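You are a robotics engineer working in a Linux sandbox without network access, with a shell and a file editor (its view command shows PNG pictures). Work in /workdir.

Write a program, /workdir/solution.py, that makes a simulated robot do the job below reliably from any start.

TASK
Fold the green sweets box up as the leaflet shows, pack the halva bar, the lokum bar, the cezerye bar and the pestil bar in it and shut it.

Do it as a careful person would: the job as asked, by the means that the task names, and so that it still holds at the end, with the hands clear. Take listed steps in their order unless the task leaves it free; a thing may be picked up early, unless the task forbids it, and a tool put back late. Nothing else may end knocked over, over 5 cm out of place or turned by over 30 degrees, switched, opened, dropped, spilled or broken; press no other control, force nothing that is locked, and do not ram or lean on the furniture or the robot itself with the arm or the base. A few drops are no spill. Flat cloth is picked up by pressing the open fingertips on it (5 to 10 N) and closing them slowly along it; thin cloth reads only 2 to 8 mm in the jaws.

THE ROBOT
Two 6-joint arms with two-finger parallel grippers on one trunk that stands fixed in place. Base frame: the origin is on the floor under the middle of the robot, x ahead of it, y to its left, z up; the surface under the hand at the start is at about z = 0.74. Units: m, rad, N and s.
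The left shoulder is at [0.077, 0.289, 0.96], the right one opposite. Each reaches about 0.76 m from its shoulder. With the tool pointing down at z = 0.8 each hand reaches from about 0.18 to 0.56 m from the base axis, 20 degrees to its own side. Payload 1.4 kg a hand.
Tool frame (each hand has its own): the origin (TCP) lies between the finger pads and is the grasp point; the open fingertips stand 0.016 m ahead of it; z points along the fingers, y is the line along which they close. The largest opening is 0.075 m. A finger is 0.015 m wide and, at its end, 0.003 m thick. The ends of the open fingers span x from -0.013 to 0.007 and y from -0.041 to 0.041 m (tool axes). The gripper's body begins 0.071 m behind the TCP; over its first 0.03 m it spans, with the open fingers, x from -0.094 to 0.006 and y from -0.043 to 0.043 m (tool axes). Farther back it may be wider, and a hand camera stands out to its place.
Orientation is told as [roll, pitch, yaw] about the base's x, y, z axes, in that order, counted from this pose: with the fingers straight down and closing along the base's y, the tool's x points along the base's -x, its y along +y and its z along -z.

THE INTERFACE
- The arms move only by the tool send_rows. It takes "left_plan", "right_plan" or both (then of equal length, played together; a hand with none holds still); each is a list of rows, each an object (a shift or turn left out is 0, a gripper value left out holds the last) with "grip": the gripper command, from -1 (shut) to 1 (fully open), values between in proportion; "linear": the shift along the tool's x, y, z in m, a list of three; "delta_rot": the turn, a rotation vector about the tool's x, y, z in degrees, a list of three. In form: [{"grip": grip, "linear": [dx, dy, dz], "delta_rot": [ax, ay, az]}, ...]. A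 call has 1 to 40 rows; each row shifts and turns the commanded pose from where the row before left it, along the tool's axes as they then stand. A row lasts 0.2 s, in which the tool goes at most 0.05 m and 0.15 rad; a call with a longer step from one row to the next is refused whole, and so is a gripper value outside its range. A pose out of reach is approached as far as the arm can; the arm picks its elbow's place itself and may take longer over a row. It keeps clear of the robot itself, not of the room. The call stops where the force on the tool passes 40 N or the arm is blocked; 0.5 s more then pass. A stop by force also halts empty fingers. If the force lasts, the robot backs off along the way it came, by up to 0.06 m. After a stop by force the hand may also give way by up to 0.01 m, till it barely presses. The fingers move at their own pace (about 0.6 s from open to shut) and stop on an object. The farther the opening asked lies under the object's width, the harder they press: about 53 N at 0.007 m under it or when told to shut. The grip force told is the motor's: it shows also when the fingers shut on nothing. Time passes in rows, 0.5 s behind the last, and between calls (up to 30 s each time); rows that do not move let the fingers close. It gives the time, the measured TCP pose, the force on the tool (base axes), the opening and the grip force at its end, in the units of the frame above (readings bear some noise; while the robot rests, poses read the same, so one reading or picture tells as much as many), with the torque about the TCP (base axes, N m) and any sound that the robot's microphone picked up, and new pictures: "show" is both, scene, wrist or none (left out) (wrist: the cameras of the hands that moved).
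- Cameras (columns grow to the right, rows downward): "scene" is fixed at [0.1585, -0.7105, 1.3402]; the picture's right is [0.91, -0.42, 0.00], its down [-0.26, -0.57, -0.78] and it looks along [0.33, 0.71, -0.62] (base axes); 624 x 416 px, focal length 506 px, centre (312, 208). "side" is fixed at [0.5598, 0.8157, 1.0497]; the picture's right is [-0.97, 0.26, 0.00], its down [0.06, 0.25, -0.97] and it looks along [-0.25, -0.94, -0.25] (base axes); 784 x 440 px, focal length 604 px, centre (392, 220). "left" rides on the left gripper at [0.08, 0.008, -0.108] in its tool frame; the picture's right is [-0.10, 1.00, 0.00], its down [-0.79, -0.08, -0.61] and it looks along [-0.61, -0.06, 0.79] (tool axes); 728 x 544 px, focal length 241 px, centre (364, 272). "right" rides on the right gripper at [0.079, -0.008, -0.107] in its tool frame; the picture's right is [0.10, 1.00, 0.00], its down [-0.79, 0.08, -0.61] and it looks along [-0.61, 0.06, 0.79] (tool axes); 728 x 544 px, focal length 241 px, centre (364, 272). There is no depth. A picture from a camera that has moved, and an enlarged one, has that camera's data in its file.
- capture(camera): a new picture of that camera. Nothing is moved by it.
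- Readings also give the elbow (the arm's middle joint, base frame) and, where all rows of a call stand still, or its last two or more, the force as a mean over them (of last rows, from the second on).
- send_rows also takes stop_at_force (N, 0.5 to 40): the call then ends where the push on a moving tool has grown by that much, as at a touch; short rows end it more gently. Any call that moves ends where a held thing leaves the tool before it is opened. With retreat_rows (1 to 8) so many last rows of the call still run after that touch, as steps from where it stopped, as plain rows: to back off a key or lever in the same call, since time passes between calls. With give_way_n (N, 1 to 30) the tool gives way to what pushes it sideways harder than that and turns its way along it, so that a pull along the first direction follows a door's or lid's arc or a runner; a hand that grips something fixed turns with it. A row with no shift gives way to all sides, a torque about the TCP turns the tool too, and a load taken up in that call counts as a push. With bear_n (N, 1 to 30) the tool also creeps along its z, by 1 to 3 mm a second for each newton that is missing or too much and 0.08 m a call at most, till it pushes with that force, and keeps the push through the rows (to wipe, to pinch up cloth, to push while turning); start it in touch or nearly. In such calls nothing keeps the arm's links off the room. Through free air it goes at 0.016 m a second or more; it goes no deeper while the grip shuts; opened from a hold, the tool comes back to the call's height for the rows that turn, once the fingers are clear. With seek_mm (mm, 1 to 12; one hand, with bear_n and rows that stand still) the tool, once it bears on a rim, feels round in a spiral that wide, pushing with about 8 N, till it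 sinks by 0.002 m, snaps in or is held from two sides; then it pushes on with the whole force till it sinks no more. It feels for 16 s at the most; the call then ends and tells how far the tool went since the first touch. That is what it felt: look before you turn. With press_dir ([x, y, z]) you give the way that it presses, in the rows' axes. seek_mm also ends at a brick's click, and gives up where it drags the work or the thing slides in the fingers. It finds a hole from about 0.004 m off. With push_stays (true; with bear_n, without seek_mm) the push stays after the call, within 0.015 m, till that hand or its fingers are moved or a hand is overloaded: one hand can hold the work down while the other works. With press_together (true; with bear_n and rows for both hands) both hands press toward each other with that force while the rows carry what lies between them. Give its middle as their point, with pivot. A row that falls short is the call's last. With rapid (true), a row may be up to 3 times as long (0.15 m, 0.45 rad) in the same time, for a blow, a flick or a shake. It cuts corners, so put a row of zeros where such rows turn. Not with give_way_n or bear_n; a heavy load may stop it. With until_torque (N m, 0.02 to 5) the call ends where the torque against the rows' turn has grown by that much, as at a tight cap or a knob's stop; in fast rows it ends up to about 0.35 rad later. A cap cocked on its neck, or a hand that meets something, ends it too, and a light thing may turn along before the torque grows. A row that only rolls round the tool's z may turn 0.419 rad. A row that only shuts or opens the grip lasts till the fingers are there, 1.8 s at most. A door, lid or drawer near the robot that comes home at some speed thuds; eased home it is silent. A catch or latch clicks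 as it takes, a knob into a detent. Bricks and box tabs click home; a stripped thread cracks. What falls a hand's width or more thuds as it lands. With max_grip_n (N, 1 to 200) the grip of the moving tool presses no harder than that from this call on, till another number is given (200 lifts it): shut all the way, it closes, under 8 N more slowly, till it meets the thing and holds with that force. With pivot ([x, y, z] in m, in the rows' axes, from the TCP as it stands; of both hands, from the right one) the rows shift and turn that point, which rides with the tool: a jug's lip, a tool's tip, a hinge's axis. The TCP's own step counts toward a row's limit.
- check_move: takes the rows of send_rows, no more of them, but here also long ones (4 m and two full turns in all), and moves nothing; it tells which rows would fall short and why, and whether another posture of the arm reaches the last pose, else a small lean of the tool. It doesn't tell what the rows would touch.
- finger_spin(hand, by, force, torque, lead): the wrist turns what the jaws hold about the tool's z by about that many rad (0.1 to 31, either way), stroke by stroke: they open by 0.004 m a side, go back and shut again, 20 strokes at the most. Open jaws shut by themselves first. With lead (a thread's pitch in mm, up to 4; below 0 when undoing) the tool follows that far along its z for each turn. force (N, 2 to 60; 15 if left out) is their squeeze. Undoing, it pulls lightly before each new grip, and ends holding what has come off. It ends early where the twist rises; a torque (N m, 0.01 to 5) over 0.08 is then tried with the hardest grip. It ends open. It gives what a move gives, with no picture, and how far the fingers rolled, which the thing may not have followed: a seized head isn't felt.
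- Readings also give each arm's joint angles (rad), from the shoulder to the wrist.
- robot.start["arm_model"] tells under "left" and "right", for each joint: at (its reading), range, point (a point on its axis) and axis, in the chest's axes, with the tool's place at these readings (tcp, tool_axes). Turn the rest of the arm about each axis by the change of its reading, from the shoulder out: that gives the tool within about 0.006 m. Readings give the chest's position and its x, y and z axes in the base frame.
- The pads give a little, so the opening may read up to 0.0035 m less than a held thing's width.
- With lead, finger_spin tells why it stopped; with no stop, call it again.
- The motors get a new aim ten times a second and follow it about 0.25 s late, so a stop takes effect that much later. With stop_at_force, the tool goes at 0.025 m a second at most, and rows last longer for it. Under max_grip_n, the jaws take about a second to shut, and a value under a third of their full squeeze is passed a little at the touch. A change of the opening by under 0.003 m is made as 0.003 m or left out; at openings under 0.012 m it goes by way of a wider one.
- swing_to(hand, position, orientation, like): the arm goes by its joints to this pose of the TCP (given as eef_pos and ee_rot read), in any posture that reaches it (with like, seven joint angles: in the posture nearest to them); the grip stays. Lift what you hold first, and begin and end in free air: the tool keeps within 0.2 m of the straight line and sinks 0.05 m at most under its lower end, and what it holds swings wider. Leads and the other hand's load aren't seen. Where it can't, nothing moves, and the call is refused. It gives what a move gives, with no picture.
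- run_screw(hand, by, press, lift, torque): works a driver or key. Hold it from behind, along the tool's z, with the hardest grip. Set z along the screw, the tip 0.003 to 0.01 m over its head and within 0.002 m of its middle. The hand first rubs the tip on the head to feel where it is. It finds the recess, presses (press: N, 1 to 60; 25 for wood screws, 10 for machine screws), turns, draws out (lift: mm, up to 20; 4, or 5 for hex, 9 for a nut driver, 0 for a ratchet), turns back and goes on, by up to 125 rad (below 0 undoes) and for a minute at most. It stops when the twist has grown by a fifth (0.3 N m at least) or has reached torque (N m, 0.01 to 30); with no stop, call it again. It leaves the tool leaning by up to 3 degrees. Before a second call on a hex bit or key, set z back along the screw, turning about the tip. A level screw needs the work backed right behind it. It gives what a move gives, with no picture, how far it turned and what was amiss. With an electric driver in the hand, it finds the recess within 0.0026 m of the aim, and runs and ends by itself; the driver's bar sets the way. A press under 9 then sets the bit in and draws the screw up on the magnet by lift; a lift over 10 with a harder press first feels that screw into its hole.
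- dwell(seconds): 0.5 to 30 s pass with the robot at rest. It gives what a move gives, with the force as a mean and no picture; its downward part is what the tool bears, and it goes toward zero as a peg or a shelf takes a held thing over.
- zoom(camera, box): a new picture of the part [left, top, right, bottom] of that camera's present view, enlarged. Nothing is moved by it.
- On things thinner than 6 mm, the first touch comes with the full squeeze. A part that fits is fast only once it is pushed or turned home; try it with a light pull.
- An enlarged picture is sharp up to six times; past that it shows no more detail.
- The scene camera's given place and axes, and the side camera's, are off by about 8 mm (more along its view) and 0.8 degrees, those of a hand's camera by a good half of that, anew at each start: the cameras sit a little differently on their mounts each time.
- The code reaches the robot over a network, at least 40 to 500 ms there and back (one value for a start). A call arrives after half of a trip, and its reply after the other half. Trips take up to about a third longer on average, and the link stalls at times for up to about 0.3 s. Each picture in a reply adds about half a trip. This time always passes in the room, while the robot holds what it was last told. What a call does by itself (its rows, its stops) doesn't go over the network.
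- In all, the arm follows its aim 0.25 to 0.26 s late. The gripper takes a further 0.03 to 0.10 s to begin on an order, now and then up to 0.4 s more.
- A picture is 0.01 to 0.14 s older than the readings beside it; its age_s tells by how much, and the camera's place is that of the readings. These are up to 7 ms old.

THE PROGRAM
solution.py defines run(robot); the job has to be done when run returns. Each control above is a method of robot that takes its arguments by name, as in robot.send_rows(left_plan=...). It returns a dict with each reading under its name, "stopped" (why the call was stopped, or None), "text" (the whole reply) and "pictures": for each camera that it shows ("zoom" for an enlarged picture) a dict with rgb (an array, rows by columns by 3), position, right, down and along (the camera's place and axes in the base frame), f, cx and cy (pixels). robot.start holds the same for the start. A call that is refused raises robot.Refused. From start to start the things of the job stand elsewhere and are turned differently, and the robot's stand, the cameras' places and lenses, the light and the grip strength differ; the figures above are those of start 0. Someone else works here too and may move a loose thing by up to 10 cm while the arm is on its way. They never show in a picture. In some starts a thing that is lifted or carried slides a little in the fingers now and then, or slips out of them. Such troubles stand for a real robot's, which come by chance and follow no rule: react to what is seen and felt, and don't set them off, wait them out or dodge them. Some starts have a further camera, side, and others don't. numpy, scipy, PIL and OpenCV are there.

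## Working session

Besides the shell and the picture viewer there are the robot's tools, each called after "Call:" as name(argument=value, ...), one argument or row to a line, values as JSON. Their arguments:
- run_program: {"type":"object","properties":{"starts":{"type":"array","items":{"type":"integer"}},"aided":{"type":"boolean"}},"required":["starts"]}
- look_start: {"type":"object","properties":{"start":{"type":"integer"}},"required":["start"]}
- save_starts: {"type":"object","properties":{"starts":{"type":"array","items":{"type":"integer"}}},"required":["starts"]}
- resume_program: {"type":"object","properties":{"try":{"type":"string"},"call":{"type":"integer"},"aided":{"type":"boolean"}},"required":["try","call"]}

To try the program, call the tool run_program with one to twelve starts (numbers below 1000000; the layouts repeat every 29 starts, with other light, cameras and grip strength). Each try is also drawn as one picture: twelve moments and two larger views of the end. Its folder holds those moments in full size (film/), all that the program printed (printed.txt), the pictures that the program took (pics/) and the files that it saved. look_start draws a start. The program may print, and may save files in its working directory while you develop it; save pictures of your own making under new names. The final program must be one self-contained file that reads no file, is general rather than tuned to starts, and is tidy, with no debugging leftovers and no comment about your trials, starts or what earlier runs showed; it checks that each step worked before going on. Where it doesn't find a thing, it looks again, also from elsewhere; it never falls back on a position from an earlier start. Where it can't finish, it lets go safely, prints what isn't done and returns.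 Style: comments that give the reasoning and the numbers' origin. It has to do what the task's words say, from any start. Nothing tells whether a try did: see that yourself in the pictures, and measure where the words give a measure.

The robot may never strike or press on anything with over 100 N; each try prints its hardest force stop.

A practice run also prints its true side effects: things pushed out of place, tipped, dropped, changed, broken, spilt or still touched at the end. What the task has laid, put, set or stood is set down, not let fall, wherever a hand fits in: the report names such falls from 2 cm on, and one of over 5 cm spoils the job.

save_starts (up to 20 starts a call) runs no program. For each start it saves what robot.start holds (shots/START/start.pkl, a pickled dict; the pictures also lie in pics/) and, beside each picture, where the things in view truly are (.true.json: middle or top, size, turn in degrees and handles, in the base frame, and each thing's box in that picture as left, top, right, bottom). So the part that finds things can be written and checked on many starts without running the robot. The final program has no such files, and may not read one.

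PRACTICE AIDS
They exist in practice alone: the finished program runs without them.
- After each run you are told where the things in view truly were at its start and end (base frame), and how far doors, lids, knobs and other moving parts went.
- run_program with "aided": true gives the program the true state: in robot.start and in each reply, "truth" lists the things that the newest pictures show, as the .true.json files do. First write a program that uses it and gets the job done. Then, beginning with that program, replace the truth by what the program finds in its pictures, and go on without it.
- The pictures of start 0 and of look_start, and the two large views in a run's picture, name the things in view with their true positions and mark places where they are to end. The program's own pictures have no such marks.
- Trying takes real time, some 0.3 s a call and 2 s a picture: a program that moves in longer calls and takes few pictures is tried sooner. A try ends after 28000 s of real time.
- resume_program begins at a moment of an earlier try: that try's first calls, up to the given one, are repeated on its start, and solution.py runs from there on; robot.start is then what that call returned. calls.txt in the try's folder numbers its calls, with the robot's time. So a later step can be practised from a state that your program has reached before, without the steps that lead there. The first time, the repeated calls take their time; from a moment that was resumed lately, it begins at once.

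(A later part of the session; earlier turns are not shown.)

```bash
cd /workdir; sed -n 301,560p dev/fold.py
```

```text
        park(W, g, mate)
    travel(W, h, (steps[0].p, steps[0].R), steps[0].opening)
    if not spots:
        return h, i
    for _, (p, R) in poses:
        way = find_way(W, g, (p + 0.02 * UP, R), 0.0)
        if way is not None:
            follow_way(W, g, way, 0.0)
            press(W, g, (p, R))
            return h, i
    raise Trouble('no way for the holding hand')

def push_stroke(box, name, spots, there, back, carry=0.0, crush=0.0, face=-1, touching=(), count=2500):
    """Shut fingertips push a panel through `there`, a list of crease angles, press on it with the force `crush`, and let it
    come `back`. While the panel is low the finger's shank carries its edge by friction, pressing against it with `carry`."""
    path = there + back
    j = RNG.integers(len(spots), size=count)
    lean, toward, spin, follow = (RNG.uniform(0, 1, (count, 4)) ** [0.7, 1, 1, 2] * [52, 360, 360, 0.6]).T
    R_all = box.R.T @ leaning(lean, toward, spin)
    # The hand may turn along with the panel by the share `follow`.
    turned = [lg(box.R.T @ box.with_(a).frames()[0][NAMES.index(name)] @ box.with_(path[len(path) // 3]).frames()[0][NAMES.index(name)].T @ box.R) for a in path]
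    def keys(box, k):
        out = []
        for angles, turn in zip(path, turned):
            b, R = box.with_(angles), box.R @ rv(follow[k, None] * turn) @ R_all[k]
            p, uv = np.zeros((len(k), 3)), np.zeros((len(k), 2))
            for n in np.unique(j[k]):
                p[j[k] == n], uv[j[k] == n] = touch(b, name, spots[n], R[j[k] == n], 0.0, face)
            outward, away = normal(b, name, face), way_off(b, name, face)
            key = Key(p, R, 0.0, b, [(-carry * np.clip(-outward[2] / 0.5 - 0.3, 0, 1) * away, TIP)])
            # Bad are a contact near the crease, a finger that points away from the face, and one that overhangs a low edge.
            key.into, key.cost = -away, 30 * np.maximum(lever(name, np.array(spots[0]) / 1000) - 0.004 - lever(name, uv), 0)
            key.cost += 0.3 * np.maximum(R[..., 2] @ outward, 0)
            key.rise = np.clip(-2 * outward[2], 0, 1) * np.clip((outward[2] + 0.94) * 8, 0, 1)
            if outward[2] < -0.6:
                rays = SHUT_EDGES @ R.transpose(0, 2, 1)
                height, ahead = rays[..., 2] - rays[..., 2].min(1, keepdims=True), -rays @ away
                ramp = np.degrees((np.where(height < 0.004, ahead, -1).max(1) - np.where(height < 0.018, ahead, -1).max(1)) / 0.014)
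                key.cost += 0.004 * (25 - np.degrees(-R[..., 2] @ away)).clip(0) + 0.04 * np.maximum(-12 - ramp, 0)
            out.append(key)
        def off(key):
            return [key.off(-0.007 * key.into), key.off(-0.009 * key.into - 0.035 * key.R[..., 2])]
        ends, peak = off(out[0])[::-1] + off(out[-1]), out[len(there) - 1]
        # Leaning the force downward, as far as friction allows, keeps it from shoving the box.
        down = (peak.into - 0.4 * UP) / np.linalg.norm(peak.into - 0.4 * UP)
        hard = [peak.plus(u * crush * down) for u in (0.25, 0.5, 0.75, 1, 1, 1, 1, 0.6, 0.25) if crush]
        for key in out[len(there):]:
            key.into = None
        return ends[:2] + out[:len(there)] + hard + out[len(there):] + ends[2:]
    return Stroke(box, keys, 0.002 * lean + 0.04 * j + 0.15 * follow, (name, *touching))

def jaw_axes(out, tilt, side, flip):
    """Tool axes, in the box's, with the jaws closing along the bearing `out`; `tilt` lifts the outer finger."""
    return Rz(out) @ Ry(-tilt) @ turns(side, 0) @ turns(flip, 2) @ R0

def jaw_tip(out, side, flip, which, opening):
    """The lowest corner of the outer (1) or inner (-1) finger's pad, in tool axes."""
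    R = jaw_axes(out, 0, side, flip)
    return np.c_[lowest_corner(R)[:, 0], which * np.sign(R[..., 1] @ Rz(out)[:, 0]) * opening / 2, 0 * side + TIP[2]]

def scoop_stroke(box, shares, name, edges, out, rise, press=27.0, span=0.066):
    """One fingertip presses the card on the table, the other squeezes a panel's cut edge and lifts it by friction
    as the hand tilts. `shares` tells how the bend spreads over the creases between the two."""
    j, side, flip = grid(np.arange(len(edges)), np.arange(-40, 41, 8), (90, -90))
    def keys(box, k):
        o, under = box.R @ Rz(out)[:, 0], box.at(*edges[0], -1.5, name)[2] - (box.pos[2] - CARD / 2)
        def tip(which, w):
            return jaw_tip(out, side[k], flip[k], which, w)
        def key(a, inner, outer, opening=None):
            b, w = box.with_({n: box.ang[n] + share * a for n, share in shares.items()}), span - 2.2e-6 * a ** 2
            # The outer fingertip starts on the table, and stays as far `under` the edge as it is then.
            edge = np.array([b.at(*e, -1.5, name) for e in edges])[j[k]]
            high, far = edge[0, 2] - (box.pos[2] + CARD / 2), np.hypot(w, under)
            R = box.R @ jaw_axes(out, np.degrees(np.arcsin(high / far) - np.arcsin(under / far)), side[k], flip[k])
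            foot, w = edge - high * UP - np.sqrt(far ** 2 - high ** 2) * o, opening or w
            # The squeeze takes nearly all of the inner fingertip's friction, so the arm helps with 4 N.
            loads = [(-inner * press * UP, tip(-1, w)), (-outer * press * UP - 4 * o * (inner == 1), tip(1, w))]
            return Key(foot - apply(R, tip(-1, w)), R, w, b, loads, opening or 0.0)
        down, end = key(0, 0.15, 0.15, OPEN), key(rise, 0.3, 0, OPEN)
        close = [down, key(0, 0.45, 0.4, OPEN)] + [key(0, 0.5, 0.35)] * 4 + [key(0, 1, 0)]
        close[-1].least = span - 0.02
        # Slowly, since the jaws have to close on as the edge rises.
        lift = sum(([key(a, 1, 0)] * 3 for a in range(4, rise + 1, 4)), [])
        rest = box.with_({n: max(keeps(end.box.ang[n]), box.ang[n]) for n in shares})
        return [down.off(0.02 * UP), down.off(0.004 * UP), *close, *lift, end] + [end.off(z * UP + 0.003 * o, box=rest) for z in (0.006, 0.03)]
    return Stroke(box, keys, 0.004 * np.abs(side) + 0.03 * j, (name, *shares))

def roll_stroke(box, reach=26):
    """One finger of the open jaws pushes the inner wall over and down, `reach` mm from its crease; the other
    catches the front wall from outside. Then the two pinch the double wall, and the gripper's body presses it home."""
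    far, lean, flip, most = grid((42, 53, 64), np.arange(-20, 21, 10), (90, -90), (22, 30, 38))
    x, side = np.sign(flip) * far, -np.sign(flip) * lean
    # The pictures tell the two creases apart only roughly, so the hand sets out from no more than what they can have kept.
    start = np.array([box.ang[n] for n in ROLL])
    start = np.r_[min(start[0], 52), start[1:] * 95 / max(start[1:].sum(), 95)]
    curl = max(start[1] + start[2] + 15, 60)
    def state(over):
        # A crease that has not been bent far yet is much stiffer than one that has.
        top = min(start[1] + (over - start[1:].sum()) * np.interp(start[2], (15, 40), (0.75, 0.5)), 90)
        return np.interp(over, (60, 100, 130, 152), (74, 80, 86, 90)), top, over - top
    path = [*np.linspace(start, state(curl), 7)] + [state(a) for a in np.linspace(curl, 158, 14)[1:]]
    def keys(box, k):
        def push(angles):
            b, over = box.with_(dict(zip(ROLL, angles))), angles[1] + angles[2]
            # Both pads stick, so the hand tilts to keep the outer one at one height on the front wall.
            _, y, z = box.local(b.at(0, -118.3 - reach, -1.5, 'inner'))
            R = box.R @ turns(np.minimum(most[k], np.degrees(np.arctan2(z - 16, y + 68))), 0) @ jaw_axes(90, 0, side[k], flip[k])
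            lead = np.sign(R[..., 1] @ box.R[:, 1])
            p = np.zeros((len(k), 3))
            for n in np.unique(x[k]):
                m = x[k] == n
                p[m] = touch(b, 'inner', (n, -118.3 - reach), R[m], 0.0, finger=lead[m])[0]
            # The other finger comes down well outside the front wall and only then closes in on it, with its tip or its pad.
            along, outward = R[..., 1] * lead[:, None], normal(b, 'front')
            to_brim = b.at(0, -111.5, -1.5, 'front') - p - R @ TIP
            gap = max((to_brim @ outward / -(along @ outward)).max(), -np.sum(to_brim * along, 1).min()) + np.interp(over, (100, 128), (0.012, 0))
            w = gap if over > 90 else np.clip(gap, 0.03, 0.05)
            if over > 122:
                return Key(p - along * w / 2, R, w, b, [(-5 * UP, TIP)])
            out = Key(p - along * w / 2, R, w, b, [(-normal(b, 'inner') * over / 70, TIP)])
            out.into = -normal(b, 'inner')
            return out
        bare = box.copy(**dict.fromkeys((*ROLL, 'fear+', 'fear-'), 0))
        def astride(w, z, tilt=0, lean=0.0, force=0 * UP, at=TIP, grip=None):
            """The jaws `w` mm apart, their tips `z` mm high and the outer pad on the front wall's brim; they shut if given a grip."""
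            R = box.R @ turns(np.full(len(k), tilt), 0) @ jaw_axes(90, 0, (1 - lean) * side[k] - lean * 27 * np.sign(flip[k]), flip[k])
            tips = np.array([box.at(n, *(Rx(tilt) @ (0, w / 2, z - 45))[1:] + (-68.1, 45)) for n in x[k]])
            key = Key(tips - R @ TIP, R, w / 1000, bare, [(force, at)], 0.0 if grip else None)
            key.grip = grip
            return key
        def heel(w, z, force, grip=None):
            key = astride(12, z, -3, 1, -force * UP, HEEL, grip)
            key.opening, key.ask = w / 1000, 0.0 if grip else w / 1000
            return key
        pushes = [push(a) for a in path]
        first, away = pushes[0], way_off(pushes[0].box, 'inner')
        return {'near': [first.off(0.009 * away - 0.03 * first.R[..., 2]), first.off(0.007 * away)],
                'push': [key for key in pushes if key.into is not None],
                'pinch': [key for key in pushes if key.into is None] + [astride(w, 18, tilt, grip=25) for w, tilt in ((16, 2), (12, -1), (11, -3))],
                # The tabs clear the floor only while the wall's top is bent by less than 72 degrees. To unbend that, the
                # inner wall is let back until it is level, squeezed by its edge against its creases, and turned down.
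                'unbend': [astride(w, z, force=2 * box.R[:, 1]) for w, z in ((25, 20), (40, 22), (50, 24), (60, 28), (60, 30))]
                          + [astride(w, 30, tilt, grip=45) for w, tilt in ((52, 0), (48, 0), (47, -6), (46, -12), (46, -17), (46, -17))]
                          + [astride(62, z, tilt) for z, tilt in ((30, -14), (30, -7), (50, 0))],
                'press': [astride(11, 18, -3, lean, grip=14) for lean in (0, 0.5, 1)] + [heel(10, z, f, 14) for z, f in ((16, 4), (13, 9), (11, 14), (10, 20))]
                         + [heel(18, z, f) for z, f in ((10, 20), (10, 26), (10, 31), (10, 12), (11, 2))]
                         + [heel(w, z, 0) for z, w in ((11, 20), (13, 45), (22, 70), (45, 70))],
                'leave': [astride(70, 85, 0, 0.5).off(-0.02 * box.R[:, 1])]}
    return Stroke(box, keys, 0.003 * np.abs(lean - 10) + 0.002 * np.abs(far - 53) + 0.004 * np.abs(most - 30), ROLL + ('fear+', 'fear-'))
HEEL = np.array([-0.094, 0, -0.071])

def lid_state(total):
    """How a bend spreads over the creases of the back wall and the lid: the back wall goes first."""
    lid = max(0.2 * total, total - 90)
    return {'back': total - lid, 'lid': lid}

def lift_stroke(box, rise=90):
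    """The jaws pinch a wing lightly, so that it can turn between them, and take the lid over far enough to stay upright."""
    s, y, side, flip, follow = grid((1, -1), (200, 180), np.arange(-40, 41, 10), (90, -90), (0.45, 0.6, 0.75))
    upright = box.with_({'wing+': 90, 'wing-': 90})
    def keys(box, k):
        def key(a, opening, lift=0.0, out=0.0):
            b = Box(box.pos, box.R, {**upright.ang, **lid_state(a)})
            R = box.R @ turns(follow[k] * a, 0) @ jaw_axes(0, 0, side[k], flip[k])
            spots = np.array([b.at(n * 112, m, -out, 'wing' + '-+'[int(n > 0)]) for n, m in zip(s[k], y[k])])
            return Key(spots - lift * R[..., 2] - R @ TIP, R, max(opening, 0.004), b, ask=opening)
        rest = keeps(lid_state(rise)['back']) + keeps(lid_state(rise)['lid']) + 4
        return ([key(0, 0.046, 0.045, 8), key(0, 0.046, 0, 8)] + [key(0, 0, 0, out) for out in (8, 4, 0, 0, 0)]
                + [key(a, 0) for a in (*np.linspace(0, rise, 14)[1:], *np.linspace(rise, rest, 6)[1:])]
                + [key(rest, 0.046, 0, 8)] * 2 + [key(rest, 0.046, 0.04, 8)])
    return Stroke(box, keys, 0.002 * np.abs(side) + 0.3 * (0.75 - follow), ('wing+', 'wing-'))

LID_CREASES = ('back', 'lid', 'flap')
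def reopen_stroke(box):
    """The jaws pinch a flap that has been pressed flat, and bend it anew by laying the lid back."""
    x, side, flip = grid((0, 30, -30), np.arange(-60, 61, 10), (90, -90))
    start, end, rest = [box.ang[n] for n in LID_CREASES], (3, 9, 122), (20, 22, 70)
    def keys(box, k):
        def key(angles, opening, out=0):
            b = box.with_(dict(zip(LID_CREASES, angles)))
            R = box.R @ Rx(sum(angles) - 90) @ jaw_axes(90, 0, side[k], flip[k])
            return Key(np.array([b.at(n, 250 + out, 0, 'flap') for n in x[k]]) - R @ TIP, R, max(opening, 0.004), b, ask=opening)
        return ([key(start, 0.05, out) for out in (45, 15, 0)] + [key(start, 0)] * 5
                + [key(a, 0) for a in (*np.linspace(start, end, 16)[1:], end, *np.linspace(end, rest, 7)[1:])]
                + [key(rest, 0.05, out) for out in (0, 0, 0, 15, 45)])
    return Stroke(box, keys, 0.003 * np.abs(side) + 0.001 * np.abs(x), ('flap',))

def seat_stroke(box):
    """The end of the shut fingers, set level across the double wall, presses its top down."""
    x, side, across, yaw = grid((-60, -40, -20, 0, 20, 40, 60), np.arange(-40, 41, 10), (-8, 0, 8, 16), (-30, -15, 0, 15, 30, 150, 165, 180, 195, 210))
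    R_all = turns(-across, 0) @ turns(side, 1) @ jaw_axes(90, 0, 0 * side, yaw)
    def keys(box, k):
        R = box.R @ R_all[k]
        key = Key(np.array([box.at(n, -61.5, 47.5) for n in x[k]]) - apply(R, lowest_corner(R) * [0, 1, 1]), R, 0.0, box)
        return [key.off(0.03 * UP), key.off(0.007 * UP)] + [key.plus(-f * UP) for f in (3, 8, 14, 20, 26, 29, 12, 2)] + [key.off(0.006 * UP), key.off(0.03 * UP)]
    # What counts is how level the fingertip's end lies across the wall; its inner corner may be a little lower.
    slope = np.degrees(np.arctan(R_all[:, 2, 0] / R_all[:, 1, 0]))
    return Stroke(box, keys, 0.003 * np.abs(side) + 0.001 * np.abs(x) + 0.02 * np.abs(slope + 3) + 0.3 * np.abs(np.sin(np.radians(yaw))), ROLL)

def lid_over(box, total):
    """The back wall's and the lid's creases when the lid is pushed over: the wall goes on until it meets the ears."""
    lid = max(box.ang['lid'], total - 90.5)
    return {'back': total - lid, 'lid': lid}

# The flap's tip passes the front wall's top when the lid is 163 degrees over, and clears it if it is bent by 98 degrees or more.
# The back wall gives way and the box may slide, so the finger goes 9 mm farther. At 167 it has to leave.
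TUCKING = (155, 155, 155, 155, 159, 162, 165, 167)
def tuck_stroke(box, bent=118):
    """Shut fingertips push the flap in until it is `bent` that far, and keep it so while the lid comes down."""
    x, lean, toward, spin = grid((0, 30, -30), (36, 44, 52), np.arange(-130, -49, 20), np.arange(0, 360, 15))
    R_all, loose = leaning(lean, toward, spin), min(box.ang['flap'], bent)
    def keys(box, k):
        def key(total, flap):
            R, b = box.R @ R_all[k], box.with_({'back': 90.5, 'lid': total - 90.5, 'flap': flap})
            p, uv = np.zeros((len(k), 3)), np.zeros((len(k), 2))
            for n in np.unique(x[k]):
                p[x[k] == n], uv[x[k] == n] = touch(b, 'flap', (n, 260), R[x[k] == n], 0.0)
            # The crease takes about 0.06 N there for each degree.
            out = Key(p, R, 0.0, b, [(-0.06 * (flap - loose + 6) * normal(b, 'flap'), TIP)])
            out.cost = 30 * np.maximum(0.019 - lever('flap', uv), 0)
            return out
        on = [key(*state) for state in zip(TUCKING[:1] + TUCKING, np.minimum(np.linspace(loose, 2 * bent - loose, 9), bent))]
        away = normal(on[0].box, 'flap')
        return ([on[0].off(d * away) for d in (0.025, 0.005)] + on[1:]
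                + [on[-1].off(z * UP - y * box.R[:, 1]) for y, z in ((0.008, 0.004), (0.016, 0.008), (0.03, 0.014), (0.06, 0.035))])
    return Stroke(box, keys, 0.002 * np.abs(toward + 90) + 0.002 * np.abs(x) + 0.004 * np.abs(lean - 45), ('flap', 'lid'))

GRASP = np.array([0.0, 0.0, 0.010])     # the tool point that is put 4 mm over a bar's middle
# The hand leans along the bar, and takes it at or beside its middle. For a far bar the jaws may also come askew
# or tilted: they set it straight as they shut.
BAR_SIDE, BAR_FLIP, BAR_END, BAR_ALONG, BAR_ASKEW, BAR_TILT = grid(np.arange(-48, 49, 8), (90, -90), (90, -90), (0, 0.014, -0.014), (0, 18, -18, 35, -35), (0, 14, -14))
BAR_COST = 0.002 * np.abs(BAR_SIDE) + 5 * np.abs(BAR_ALONG) + 0.016 * np.abs(BAR_ASKEW) + 0.035 * np.abs(BAR_TILT)
BAR_AXES = jaw_axes(90, 0, BAR_SIDE, BAR_FLIP)
def bar_key(middle, R, k, lift, opening, box, ask=None):
    middle, R = middle + R[..., 0] * BAR_ALONG[k, None], R @ BAR_AXES[k]
    return Key(middle + (0.004 + lift) * UP - R @ GRASP, R, opening, box, ask=ask)

def pick_stroke(box, name, bar, opening):
    def keys(box, k):
        def key(lift, opening, ask=None):
            return bar_key(bar[0], bar[1] @ turns(BAR_ASKEW[k], 2) @ turns(BAR_TILT[k], 0), k, lift, opening, box, ask)
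        return [key(z, opening) for z in (0.06, 0.025, 0)] + [key(z, 2 * BAR[1], 0.0) for z in (0, 0.02, 0.055)]
    return Stroke(box, keys, BAR_COST + 2 * (opening < 0.05) * (BAR_ASKEW != 0), (name,))

def put_stroke(box, spot, turn=0.0):
    """Set a bar down with its middle at `spot` (mm, the box's axes), along the box's y or turned from that."""
    def keys(box, k):
        def key(lift, opening, ask=None):
            return bar_key(box.at(*spot), box.R @ turns(BAR_END[k] + turn, 2), k, lift, opening, box, ask)
        return [key(z, 2 * BAR[1], 0.0) for z in (0.07, 0.05, 0.024, 0.004, 0)] + [key(z, 0.039) for z in (0, 0.022, 0.07)]
    return Stroke(box, keys, BAR_COST, ('side+', 'side-'))
```

```bash
cd /workdir; cat dev/plan.py dev/eye.py
```

```text
# ---------------------------------------------------------------- choosing poses and ways
class Trouble(Exception):
    """A step that can't be done as planned."""

def other(h):
    return HANDS[h == 'left']

def panel_blocks(box):
    """A thin block for each panel that stands off the table."""
    out = {}
    for name, R, t in zip(NAMES, *box.frames()):
        ring = PANELS[name]['outline']
        lo, hi = ring.min(0), ring.max(0)
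        if (ring @ R[2, :2] + t[2]).max() > box.pos[2] + 0.003:
            out[name] = t + R[:, :2] @ (lo + hi) / 2, R, np.r_[(hi - lo) / 2, CARD / 2]
    return out

def shape_of(W, h, keys=None):
    """The balls of an arm at these keys, or as it stands: true centres, commanded centres and radii."""
    hand, true, told = W.hands[h], [], []
    for s in keys or [hand.key()]:
        p, R = map(np.array, zip((s.p, s.R), hand.told(s.p, s.R, s.push) if keys else hand.chain.fk(hand.cmd)))
        c, r = arm_balls(p, R, hand.chain.ik(p, R)[2], s.opening, hand.load)
        true.append(c[0]), told.append(c[1])
    return np.array(true), np.array(told), r
NOBODY = [], [], None

def eased(x):
    return np.minimum(x, 1 + 0.1 * (np.minimum(x, 4) - 1))

DEPTH = np.r_[TIP[2] - hand_balls(0)[:, 2], [1] * (len(NO_LOAD) + ARM_BALLS)]     # of each ball behind the fingertips
MARGIN = np.clip(0.003 + 0.1 * DEPTH, 0, 0.012)                  # grows from the tips, whose place is known best
SOME = (DEPTH > 0.06) | (np.arange(len(DEPTH)) % 3 == 0)

def clearance(c, r, blocks, touching=(), table=True):
    """For each pose, the least gap of its balls from the table and the blocks, in margins."""
    depth = DEPTH[:len(r)]
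    gap = np.where((depth > 0.02) & table, c[..., 2] - r - TABLE - CARD, 1)
    low, high = c.min((0, 1)) - 0.09, c.max((0, 1)) + 0.09
    for name, b in blocks.items():
        size = np.abs(b[1]) @ b[2]
        if np.all(b[0] + size > low) and np.all(b[0] - size < high):
            gap = np.minimum(gap, np.where(depth > 0.045 if name in touching else True, block_gap(c, r, b), 1))
    return eased((gap / MARGIN[:len(r)]).min(1))

def ease(W, h, p, R, opening, box=None, mate=None, touching=(), floor=-1.0, push=0.0):
    """How well each pose suits: 1 and more is roomy, under 0 it is out of reach or meets something.
    The fingers may meet the panels and things named in `touching`; poses under `floor` aren't worked out further."""
    hand = W.hands[h]
    mate = shape_of(W, other(h)) if mate is None else mate
    trunk = {name: b for name, b in TRUNK.items() if name != h}
    score = np.full(len(p), 2.0)
    # The true pose must clear the room; the commanded one, which the robot checks itself, must clear the robot.
    for told in (0, 1):
        k = np.flatnonzero(score > floor)
        pk, Rk = hand.told(p[k], R[k], np.broadcast_to(push, (len(p), 6))[k]) if told else (p[k], R[k])
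        _, room, joints = hand.chain.ik(pk, Rk)
        score[k] = np.minimum(score[k], eased((room + 0.02) / 0.05 if told else (room - 0.03) / 0.2))
        m = score[k] > floor
        if not m.any():
            break
        k, (c, r) = k[m], arm_balls(pk[m], Rk[m], joints[m], opening, hand.load)
        if told:
            score[k] = np.minimum(score[k], clearance(c, r + 0.004, trunk, table=False))
        else:
            score[k] = np.minimum(score[k], clearance(c, r, {**trunk, **W.things, **panel_blocks(box or W.box)}, touching))
        for one in mate[told]:
            m = score[k] > floor
            if m.any():
                gap = ball_gap(c[m][:, SOME], r[SOME], one[None, SOME], mate[2][SOME])
                score[k[m]] = np.minimum(score[k[m]], eased((gap - 0.005 * told) / 0.012))
    return score

JOINT_REACH = np.array([1, 1, 1, 0.7, 0.6, 0.35])   # how far a joint's turn moves the hand, roughly
def dense(qs, step=0.025):
    out = [qs[0][None]]
    for a, b in zip(qs, qs[1:]):
        n = int(np.max(np.abs(b - a) * JOINT_REACH) / step) + 1
        out.append(a + (b - a) * np.arange(1, n + 1)[:, None] / n)
    return np.concatenate(out)

def find_way(W, h, goal, opening, mate=None):
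    """Joint waypoints from where the hand is to a pose, or None: the shortest clear way over a lazily checked roadmap."""
    hand = W.hands[h]
    chain, start = hand.chain, hand.true(hand.aim)
    ends = np.array([chain.ik(*start)[0], chain.ik(*goal)[0]])
    def worth(qs):
        return ease(W, h, *chain.fk(qs), opening, mate=mate)
    at_ends = worth(ends)
    def clear(qs):
        # Near its two ends the way need not be better than they are.
        away = np.abs((qs[:, None] - ends) * JOINT_REACH).max(2)
        return worth(qs) >= np.minimum(0.9, (at_ends - 0.25 + 6 * away).min(1))
    if at_ends[1] < -0.5:
        return None
    if clear(dense(ends)).all():
        return ends
    nodes = [ends]
    for p, R in (start, goal):
        back = RNG.uniform(0.01, 0.14, (50, 1)) * (RNG.uniform(0, 1, (50, 1)) * (UP + R[:, 2]) - R[:, 2] + RNG.normal(0, 0.25, (50, 3)))
        nodes.append(chain.ik(p + back, np.tile(R, (50, 1, 1)))[0])
    u = RNG.uniform(0, 1, (200, 1))
    nodes.append(u * ends[0] + (1 - u) * ends[1] + RNG.normal(0, 1, (200, 6)) * [0.35, 0.3, 0.3, 0.25, 0.25, 0.4] + [-0.15, -0.2, 0, 0, 0, 0])
    nodes = np.concatenate(nodes)
    nodes = np.r_[ends, nodes[2:][clear(nodes[2:]) & np.all((nodes[2:] > chain.lo) & (nodes[2:] < chain.hi), 1)]]
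    # Long hops are dear, as they are less likely to be clear.
    length = np.linalg.norm((nodes[:, None] - nodes) * JOINT_REACH, axis=2) ** 1.3 + 0.05
    checked = set()
    for _ in range(150):
        dist, before = dijkstra(length, indices=0, return_predecessors=True)
        if np.isinf(dist[1]):
            break
        way = [1]
        while way[-1]:
            way.append(before[way[-1]])
        for a, b in zip(way, way[1:]):
            if (a, b) not in checked:
                if not clear(dense(nodes[[a, b]])).all():
                    length[a, b] = length[b, a] = 0
                    break
                checked.add((a, b))
        else:
            return nodes[way[::-1]]
    return None

def follow_way(W, h, way, opening):
    hand = W.hands[h]
    qs = dense(way, 0.08)[1:]
    before = hand.q.copy()
    if abs(opening - hand.opening) > 0.002 and hand.load is NO_LOAD:
        W.play({}, {h: opening})
    if not W.play({h: hand.follow(list(zip(*hand.chain.fk(qs))), np.zeros((len(qs), 6)))}, rest=3):
        raise Trouble('the way was blocked')
    if np.linalg.norm(hand.tip() - hand.key(hand.aim).p - hand.key(hand.aim).R @ TIP) > 0.018:
        # So far off in free air, the robot's commanded pose isn't the one kept here.
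        note('RESYNC', h, mm(hand.tip() - hand.key(hand.aim).p - hand.key(hand.aim).R @ TIP))
        hand.cmd = hand.command(hand.q, hand.sense, 0)
    else:
        hand.learn(before)

def travel(W, h, goal, opening):
    """Go to a pose through free air; the other hand makes room if it must."""
    let_go(W, h)
    way = find_way(W, h, goal, opening)
    if way is None:
        park(W, other(h), shape_of(W, h, [Key(*goal, opening)]))
        way = find_way(W, h, goal, opening)
    if way is None:
        raise Trouble('no clear way')
    follow_way(W, h, way, opening)

def move(W, h, keys, step=0.008, chunk=3, **options):
    """Straight lines through the keys. Where the hand has no load it goes a few rows at a time, making up for its lag."""
    hand = W.hands[h]
    a, rows = hand.key(hand.aim), []
    for b in keys:
        if b.box and W.hands[other(h)].holds:
            b = b.following(W.box)
        part = between((a.p, a.R), (b.p, b.R), step=step, least=int(abs(b.ask - a.ask) / 0.02) + 1)
        for j, pose in enumerate(part):
            u = (j + 1) / len(part)
            rows.append((pose, a.push + u * (b.push - a.push), a.ask + u * (b.ask - a.ask) if b.ask and a.ask else b.ask, b.grip))
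        a = b
    while rows:
        free, grip = not np.any(rows[0][1]), rows[0][3]
        n = next((i for i, row in enumerate(rows) if np.any(row[1]) == free or row[3] != grip or free and i == chunk), len(rows))
        (poses, pushes, widths, _), rows, before = zip(*rows[:n]), rows[n:], hand.q
        learns = free and not np.any(hand.push)
        if grip:
            options['max_grip_n'] = grip
        if not W.play({h: hand.follow(poses, pushes)}, {h: widths}, rest=1, **options):
            return False
        if learns:
            hand.learn(before)
    return True

def drive(W, h, keys, most=9.0, keep=False, snaps=False, **options):
    """Go through keys that push a panel, adding as much force as it takes to keep up with them. A finger that runs
    ahead has slipped off, unless the panel `snaps`: then it goes on from where it has got to."""
    hand, behind = W.hands[h], 0.0
    extra = hand.extra * keep
    def lag(key):
        return (key.following(W.box) if W.hands[other(h)].holds else key).p + key.R @ TIP - hand.tip()
    for key in keys:
        if behind < -0.008 and lag(key) @ key.into < 0 and key is not keys[-1]:
            continue
        for _ in range(5):
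            # A panel's edge is as much lower as the finger lags, and the tip must stay under it.
            step = key.plus(extra + 0.01 * UP)
            step.p = key.p - UP * np.clip(behind, 0, 0.008) * key.rise
            hand.aim = hand.q
            if not move(W, h, [step], **options) and not W.slipped:
                return False
            behind = lag(step) @ key.into
            if behind < -0.016 and not snaps:
                return False
            # The force that would make up most of the lag if the panel gave way; more would set the hand swinging.
            J = hand.chain.jac(hand.q)[2][:3]
            extra = (extra + np.linalg.solve(J / STIFF @ J.T + np.eye(3) / 350, lag(step))) * (behind > -0.008)
            extra -= min(extra @ key.into, 0) * key.into
            hardest = np.linalg.norm(extra) > most
            extra = hand.extra = extra * most / max(most, np.linalg.norm(extra))
            if behind < 0.0035 or hardest:
                break
    return True

def settle(W, h, key, within=0.0015):
    """Repeat a key until the fingertips are there."""
    for _ in range(3):
        if np.linalg.norm(W.hands[h].tip() - key.p - key.R @ TIP) < within:
            break
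        move(W, h, [key])

def let_go(W, h):
    """Take a pressing hand off the card: straight up, or it drags the box along."""
    hand = W.hands[h]
    if hand.holds:
        p, R = hand.true(hand.aim)
        hand.holds = None
        move(W, h, [Key(p + d, R, hand.opening) for d in (0.002 * UP, 0.008 * UP, 0.012 * UP - 0.015 * R[:, 2])])
        W.loosen(0.002, 1)

def leaning(lean, toward, spin):
    """Tool axes with the hand leaning by `lean` toward the bearing `toward`, camera first at bearing `spin` (degrees)."""
    lean, toward, spin = np.broadcast_arrays(*map(np.radians, (lean, toward, spin)))
    axis = np.stack([-np.sin(toward), np.cos(toward), 0 * toward], -1)
    return rv(axis * lean[..., None]) @ rv((spin - np.pi)[..., None] * UP) @ R0

def grid(*ranges):
    return [g.ravel() for g in np.meshgrid(*ranges, indexing='ij')]

def lowest_corner(R, opening=0.0):
    """The point of the fingertips that meets a level surface first."""
    down = -R[..., 2, :]
    return np.stack([0.0005 + 0.0055 * np.clip(down[..., 0] * 10, -1, 1), (opening / 2 + 0.0023) * np.clip(down[..., 1] * 10, -1, 1), 0 * down[..., 0] + TIP[2]], -1)

def park(W, h, mate=NOBODY):
    """Take a hand out of the way, on its own side and clear of where the other will be (`mate`)."""
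    let_go(W, h)
    s, opening = 1 if h == 'left' else -1, W.hands[h].opening
    for x, y, z in ((0.30, 0.30, 0.93), (0.30, 0.40, 0.95), (0.26, 0.48, 0.97), (0.32, 0.24, 1.0)):
        p, R = np.array([x, s * y, z]), leaning(15, 180 + s * (y - 0.36) * 300, 180 + s * (y - 0.36) * 300)
        way = find_way(W, h, (p, R), opening) if ease(W, h, p[None], R[None], opening, mate=mate)[0] > 1 else None
        if way is not None:
            return follow_way(W, h, way, opening)
    raise Trouble('no way back')

# ---------------------------------------------------------------- where each hand's camera sits
def _finger_outline():
    """Points (tool axes, y from the pad) round the end of a finger, as its own camera sees it."""
    line = np.array([(-18.5, 0, 0.2), (-9.1, 0, 10.2), (-5.3, 0, 15.5), (5.5, 0, 15.7), (6, 2.7, 15.3), (6, 6.9, -9.5), (6, 11, -19.5)]) / 1000
    parts = [(a + u * (b - a), b - a) for a, b, n in zip(line, line[1:], (6, 4, 8, 4, 16, 6)) for u in (np.arange(n) + 0.5) / n]
    return map(np.array, zip(*parts))
OUTLINE, OUTLINE_DIR = _finger_outline()

def pick(image, uv):
    uv = uv.astype(np.float32)
    return cv2.remap(image, uv[..., 0], uv[..., 1], cv2.INTER_LINEAR, borderMode=cv2.BORDER_REPLICATE)

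def find_eye(hand, pic):
    """The camera's place on the hand that makes both fingertips match the picture, and the worse tip's match (0 to 1)."""
    v = View(pic)
    v.pos, v.R = hand.mount
    rgb = cv2.GaussianBlur(v.rgb.astype(np.float32), (0, 0), 0.7)
    fingers = []
    for s in (-1, 1):
        P = (OUTLINE + [0, hand.width / 2, 0]) * [1, s, 1]
        t = v.project(P + 0.01 * OUTLINE_DIR * [1, s, 1])[0] - v.project(P)[0]
        inside = np.array([(-0.012, s * (hand.width / 2 + y), -0.025) for y in np.linspace(-0.004, 0.016, 15)])
        colours = pick(rgb, v.project(inside[None])[0])[0]
        d = np.log((rgb + 12) / (np.median(colours[np.argsort(np.ptp(colours, axis=1))[:7]], 0) + 12))
        # The finger is dark grey: whatever has a colour, or is much brighter, isn't finger.
        other_colour = np.tanh(3 * np.ptp(d, axis=2) + 0.7 * np.maximum(d.mean(2) - 0.2, 0))
        fingers.append((P, s * np.c_[t[:, 1], -t[:, 0]] / np.linalg.norm(t, axis=1, keepdims=True), other_colour))
    shift = np.zeros(3)
    for span, count in ((0.012, 19), (0.002, 9), (0.002, 9), (0.0005, 7)):
        coarse = span > 0.01
        shifts = shift + (np.array(grid(*[np.linspace(-span, span, count)] * 3)).T * [1, 1, 2]) @ v.R.T
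        gap = v.f * (0.009 if coarse else 0.003)
        scores = []
        for P, normal, image in fingers:
            uv = v.project(P - shifts[:, None])[0]
            step = pick(image if coarse else rgb, uv + gap * normal) - pick(image if coarse else rgb, uv - gap * normal)
            scores.append((step if coarse else np.sqrt(np.linalg.norm(step, axis=-1))).mean(1))
        k = np.argmax(scores[0] + scores[1])
        shift, match = shifts[k], min(s[k] for s in scores) if coarse else match
    return v.pos + shift, match
```

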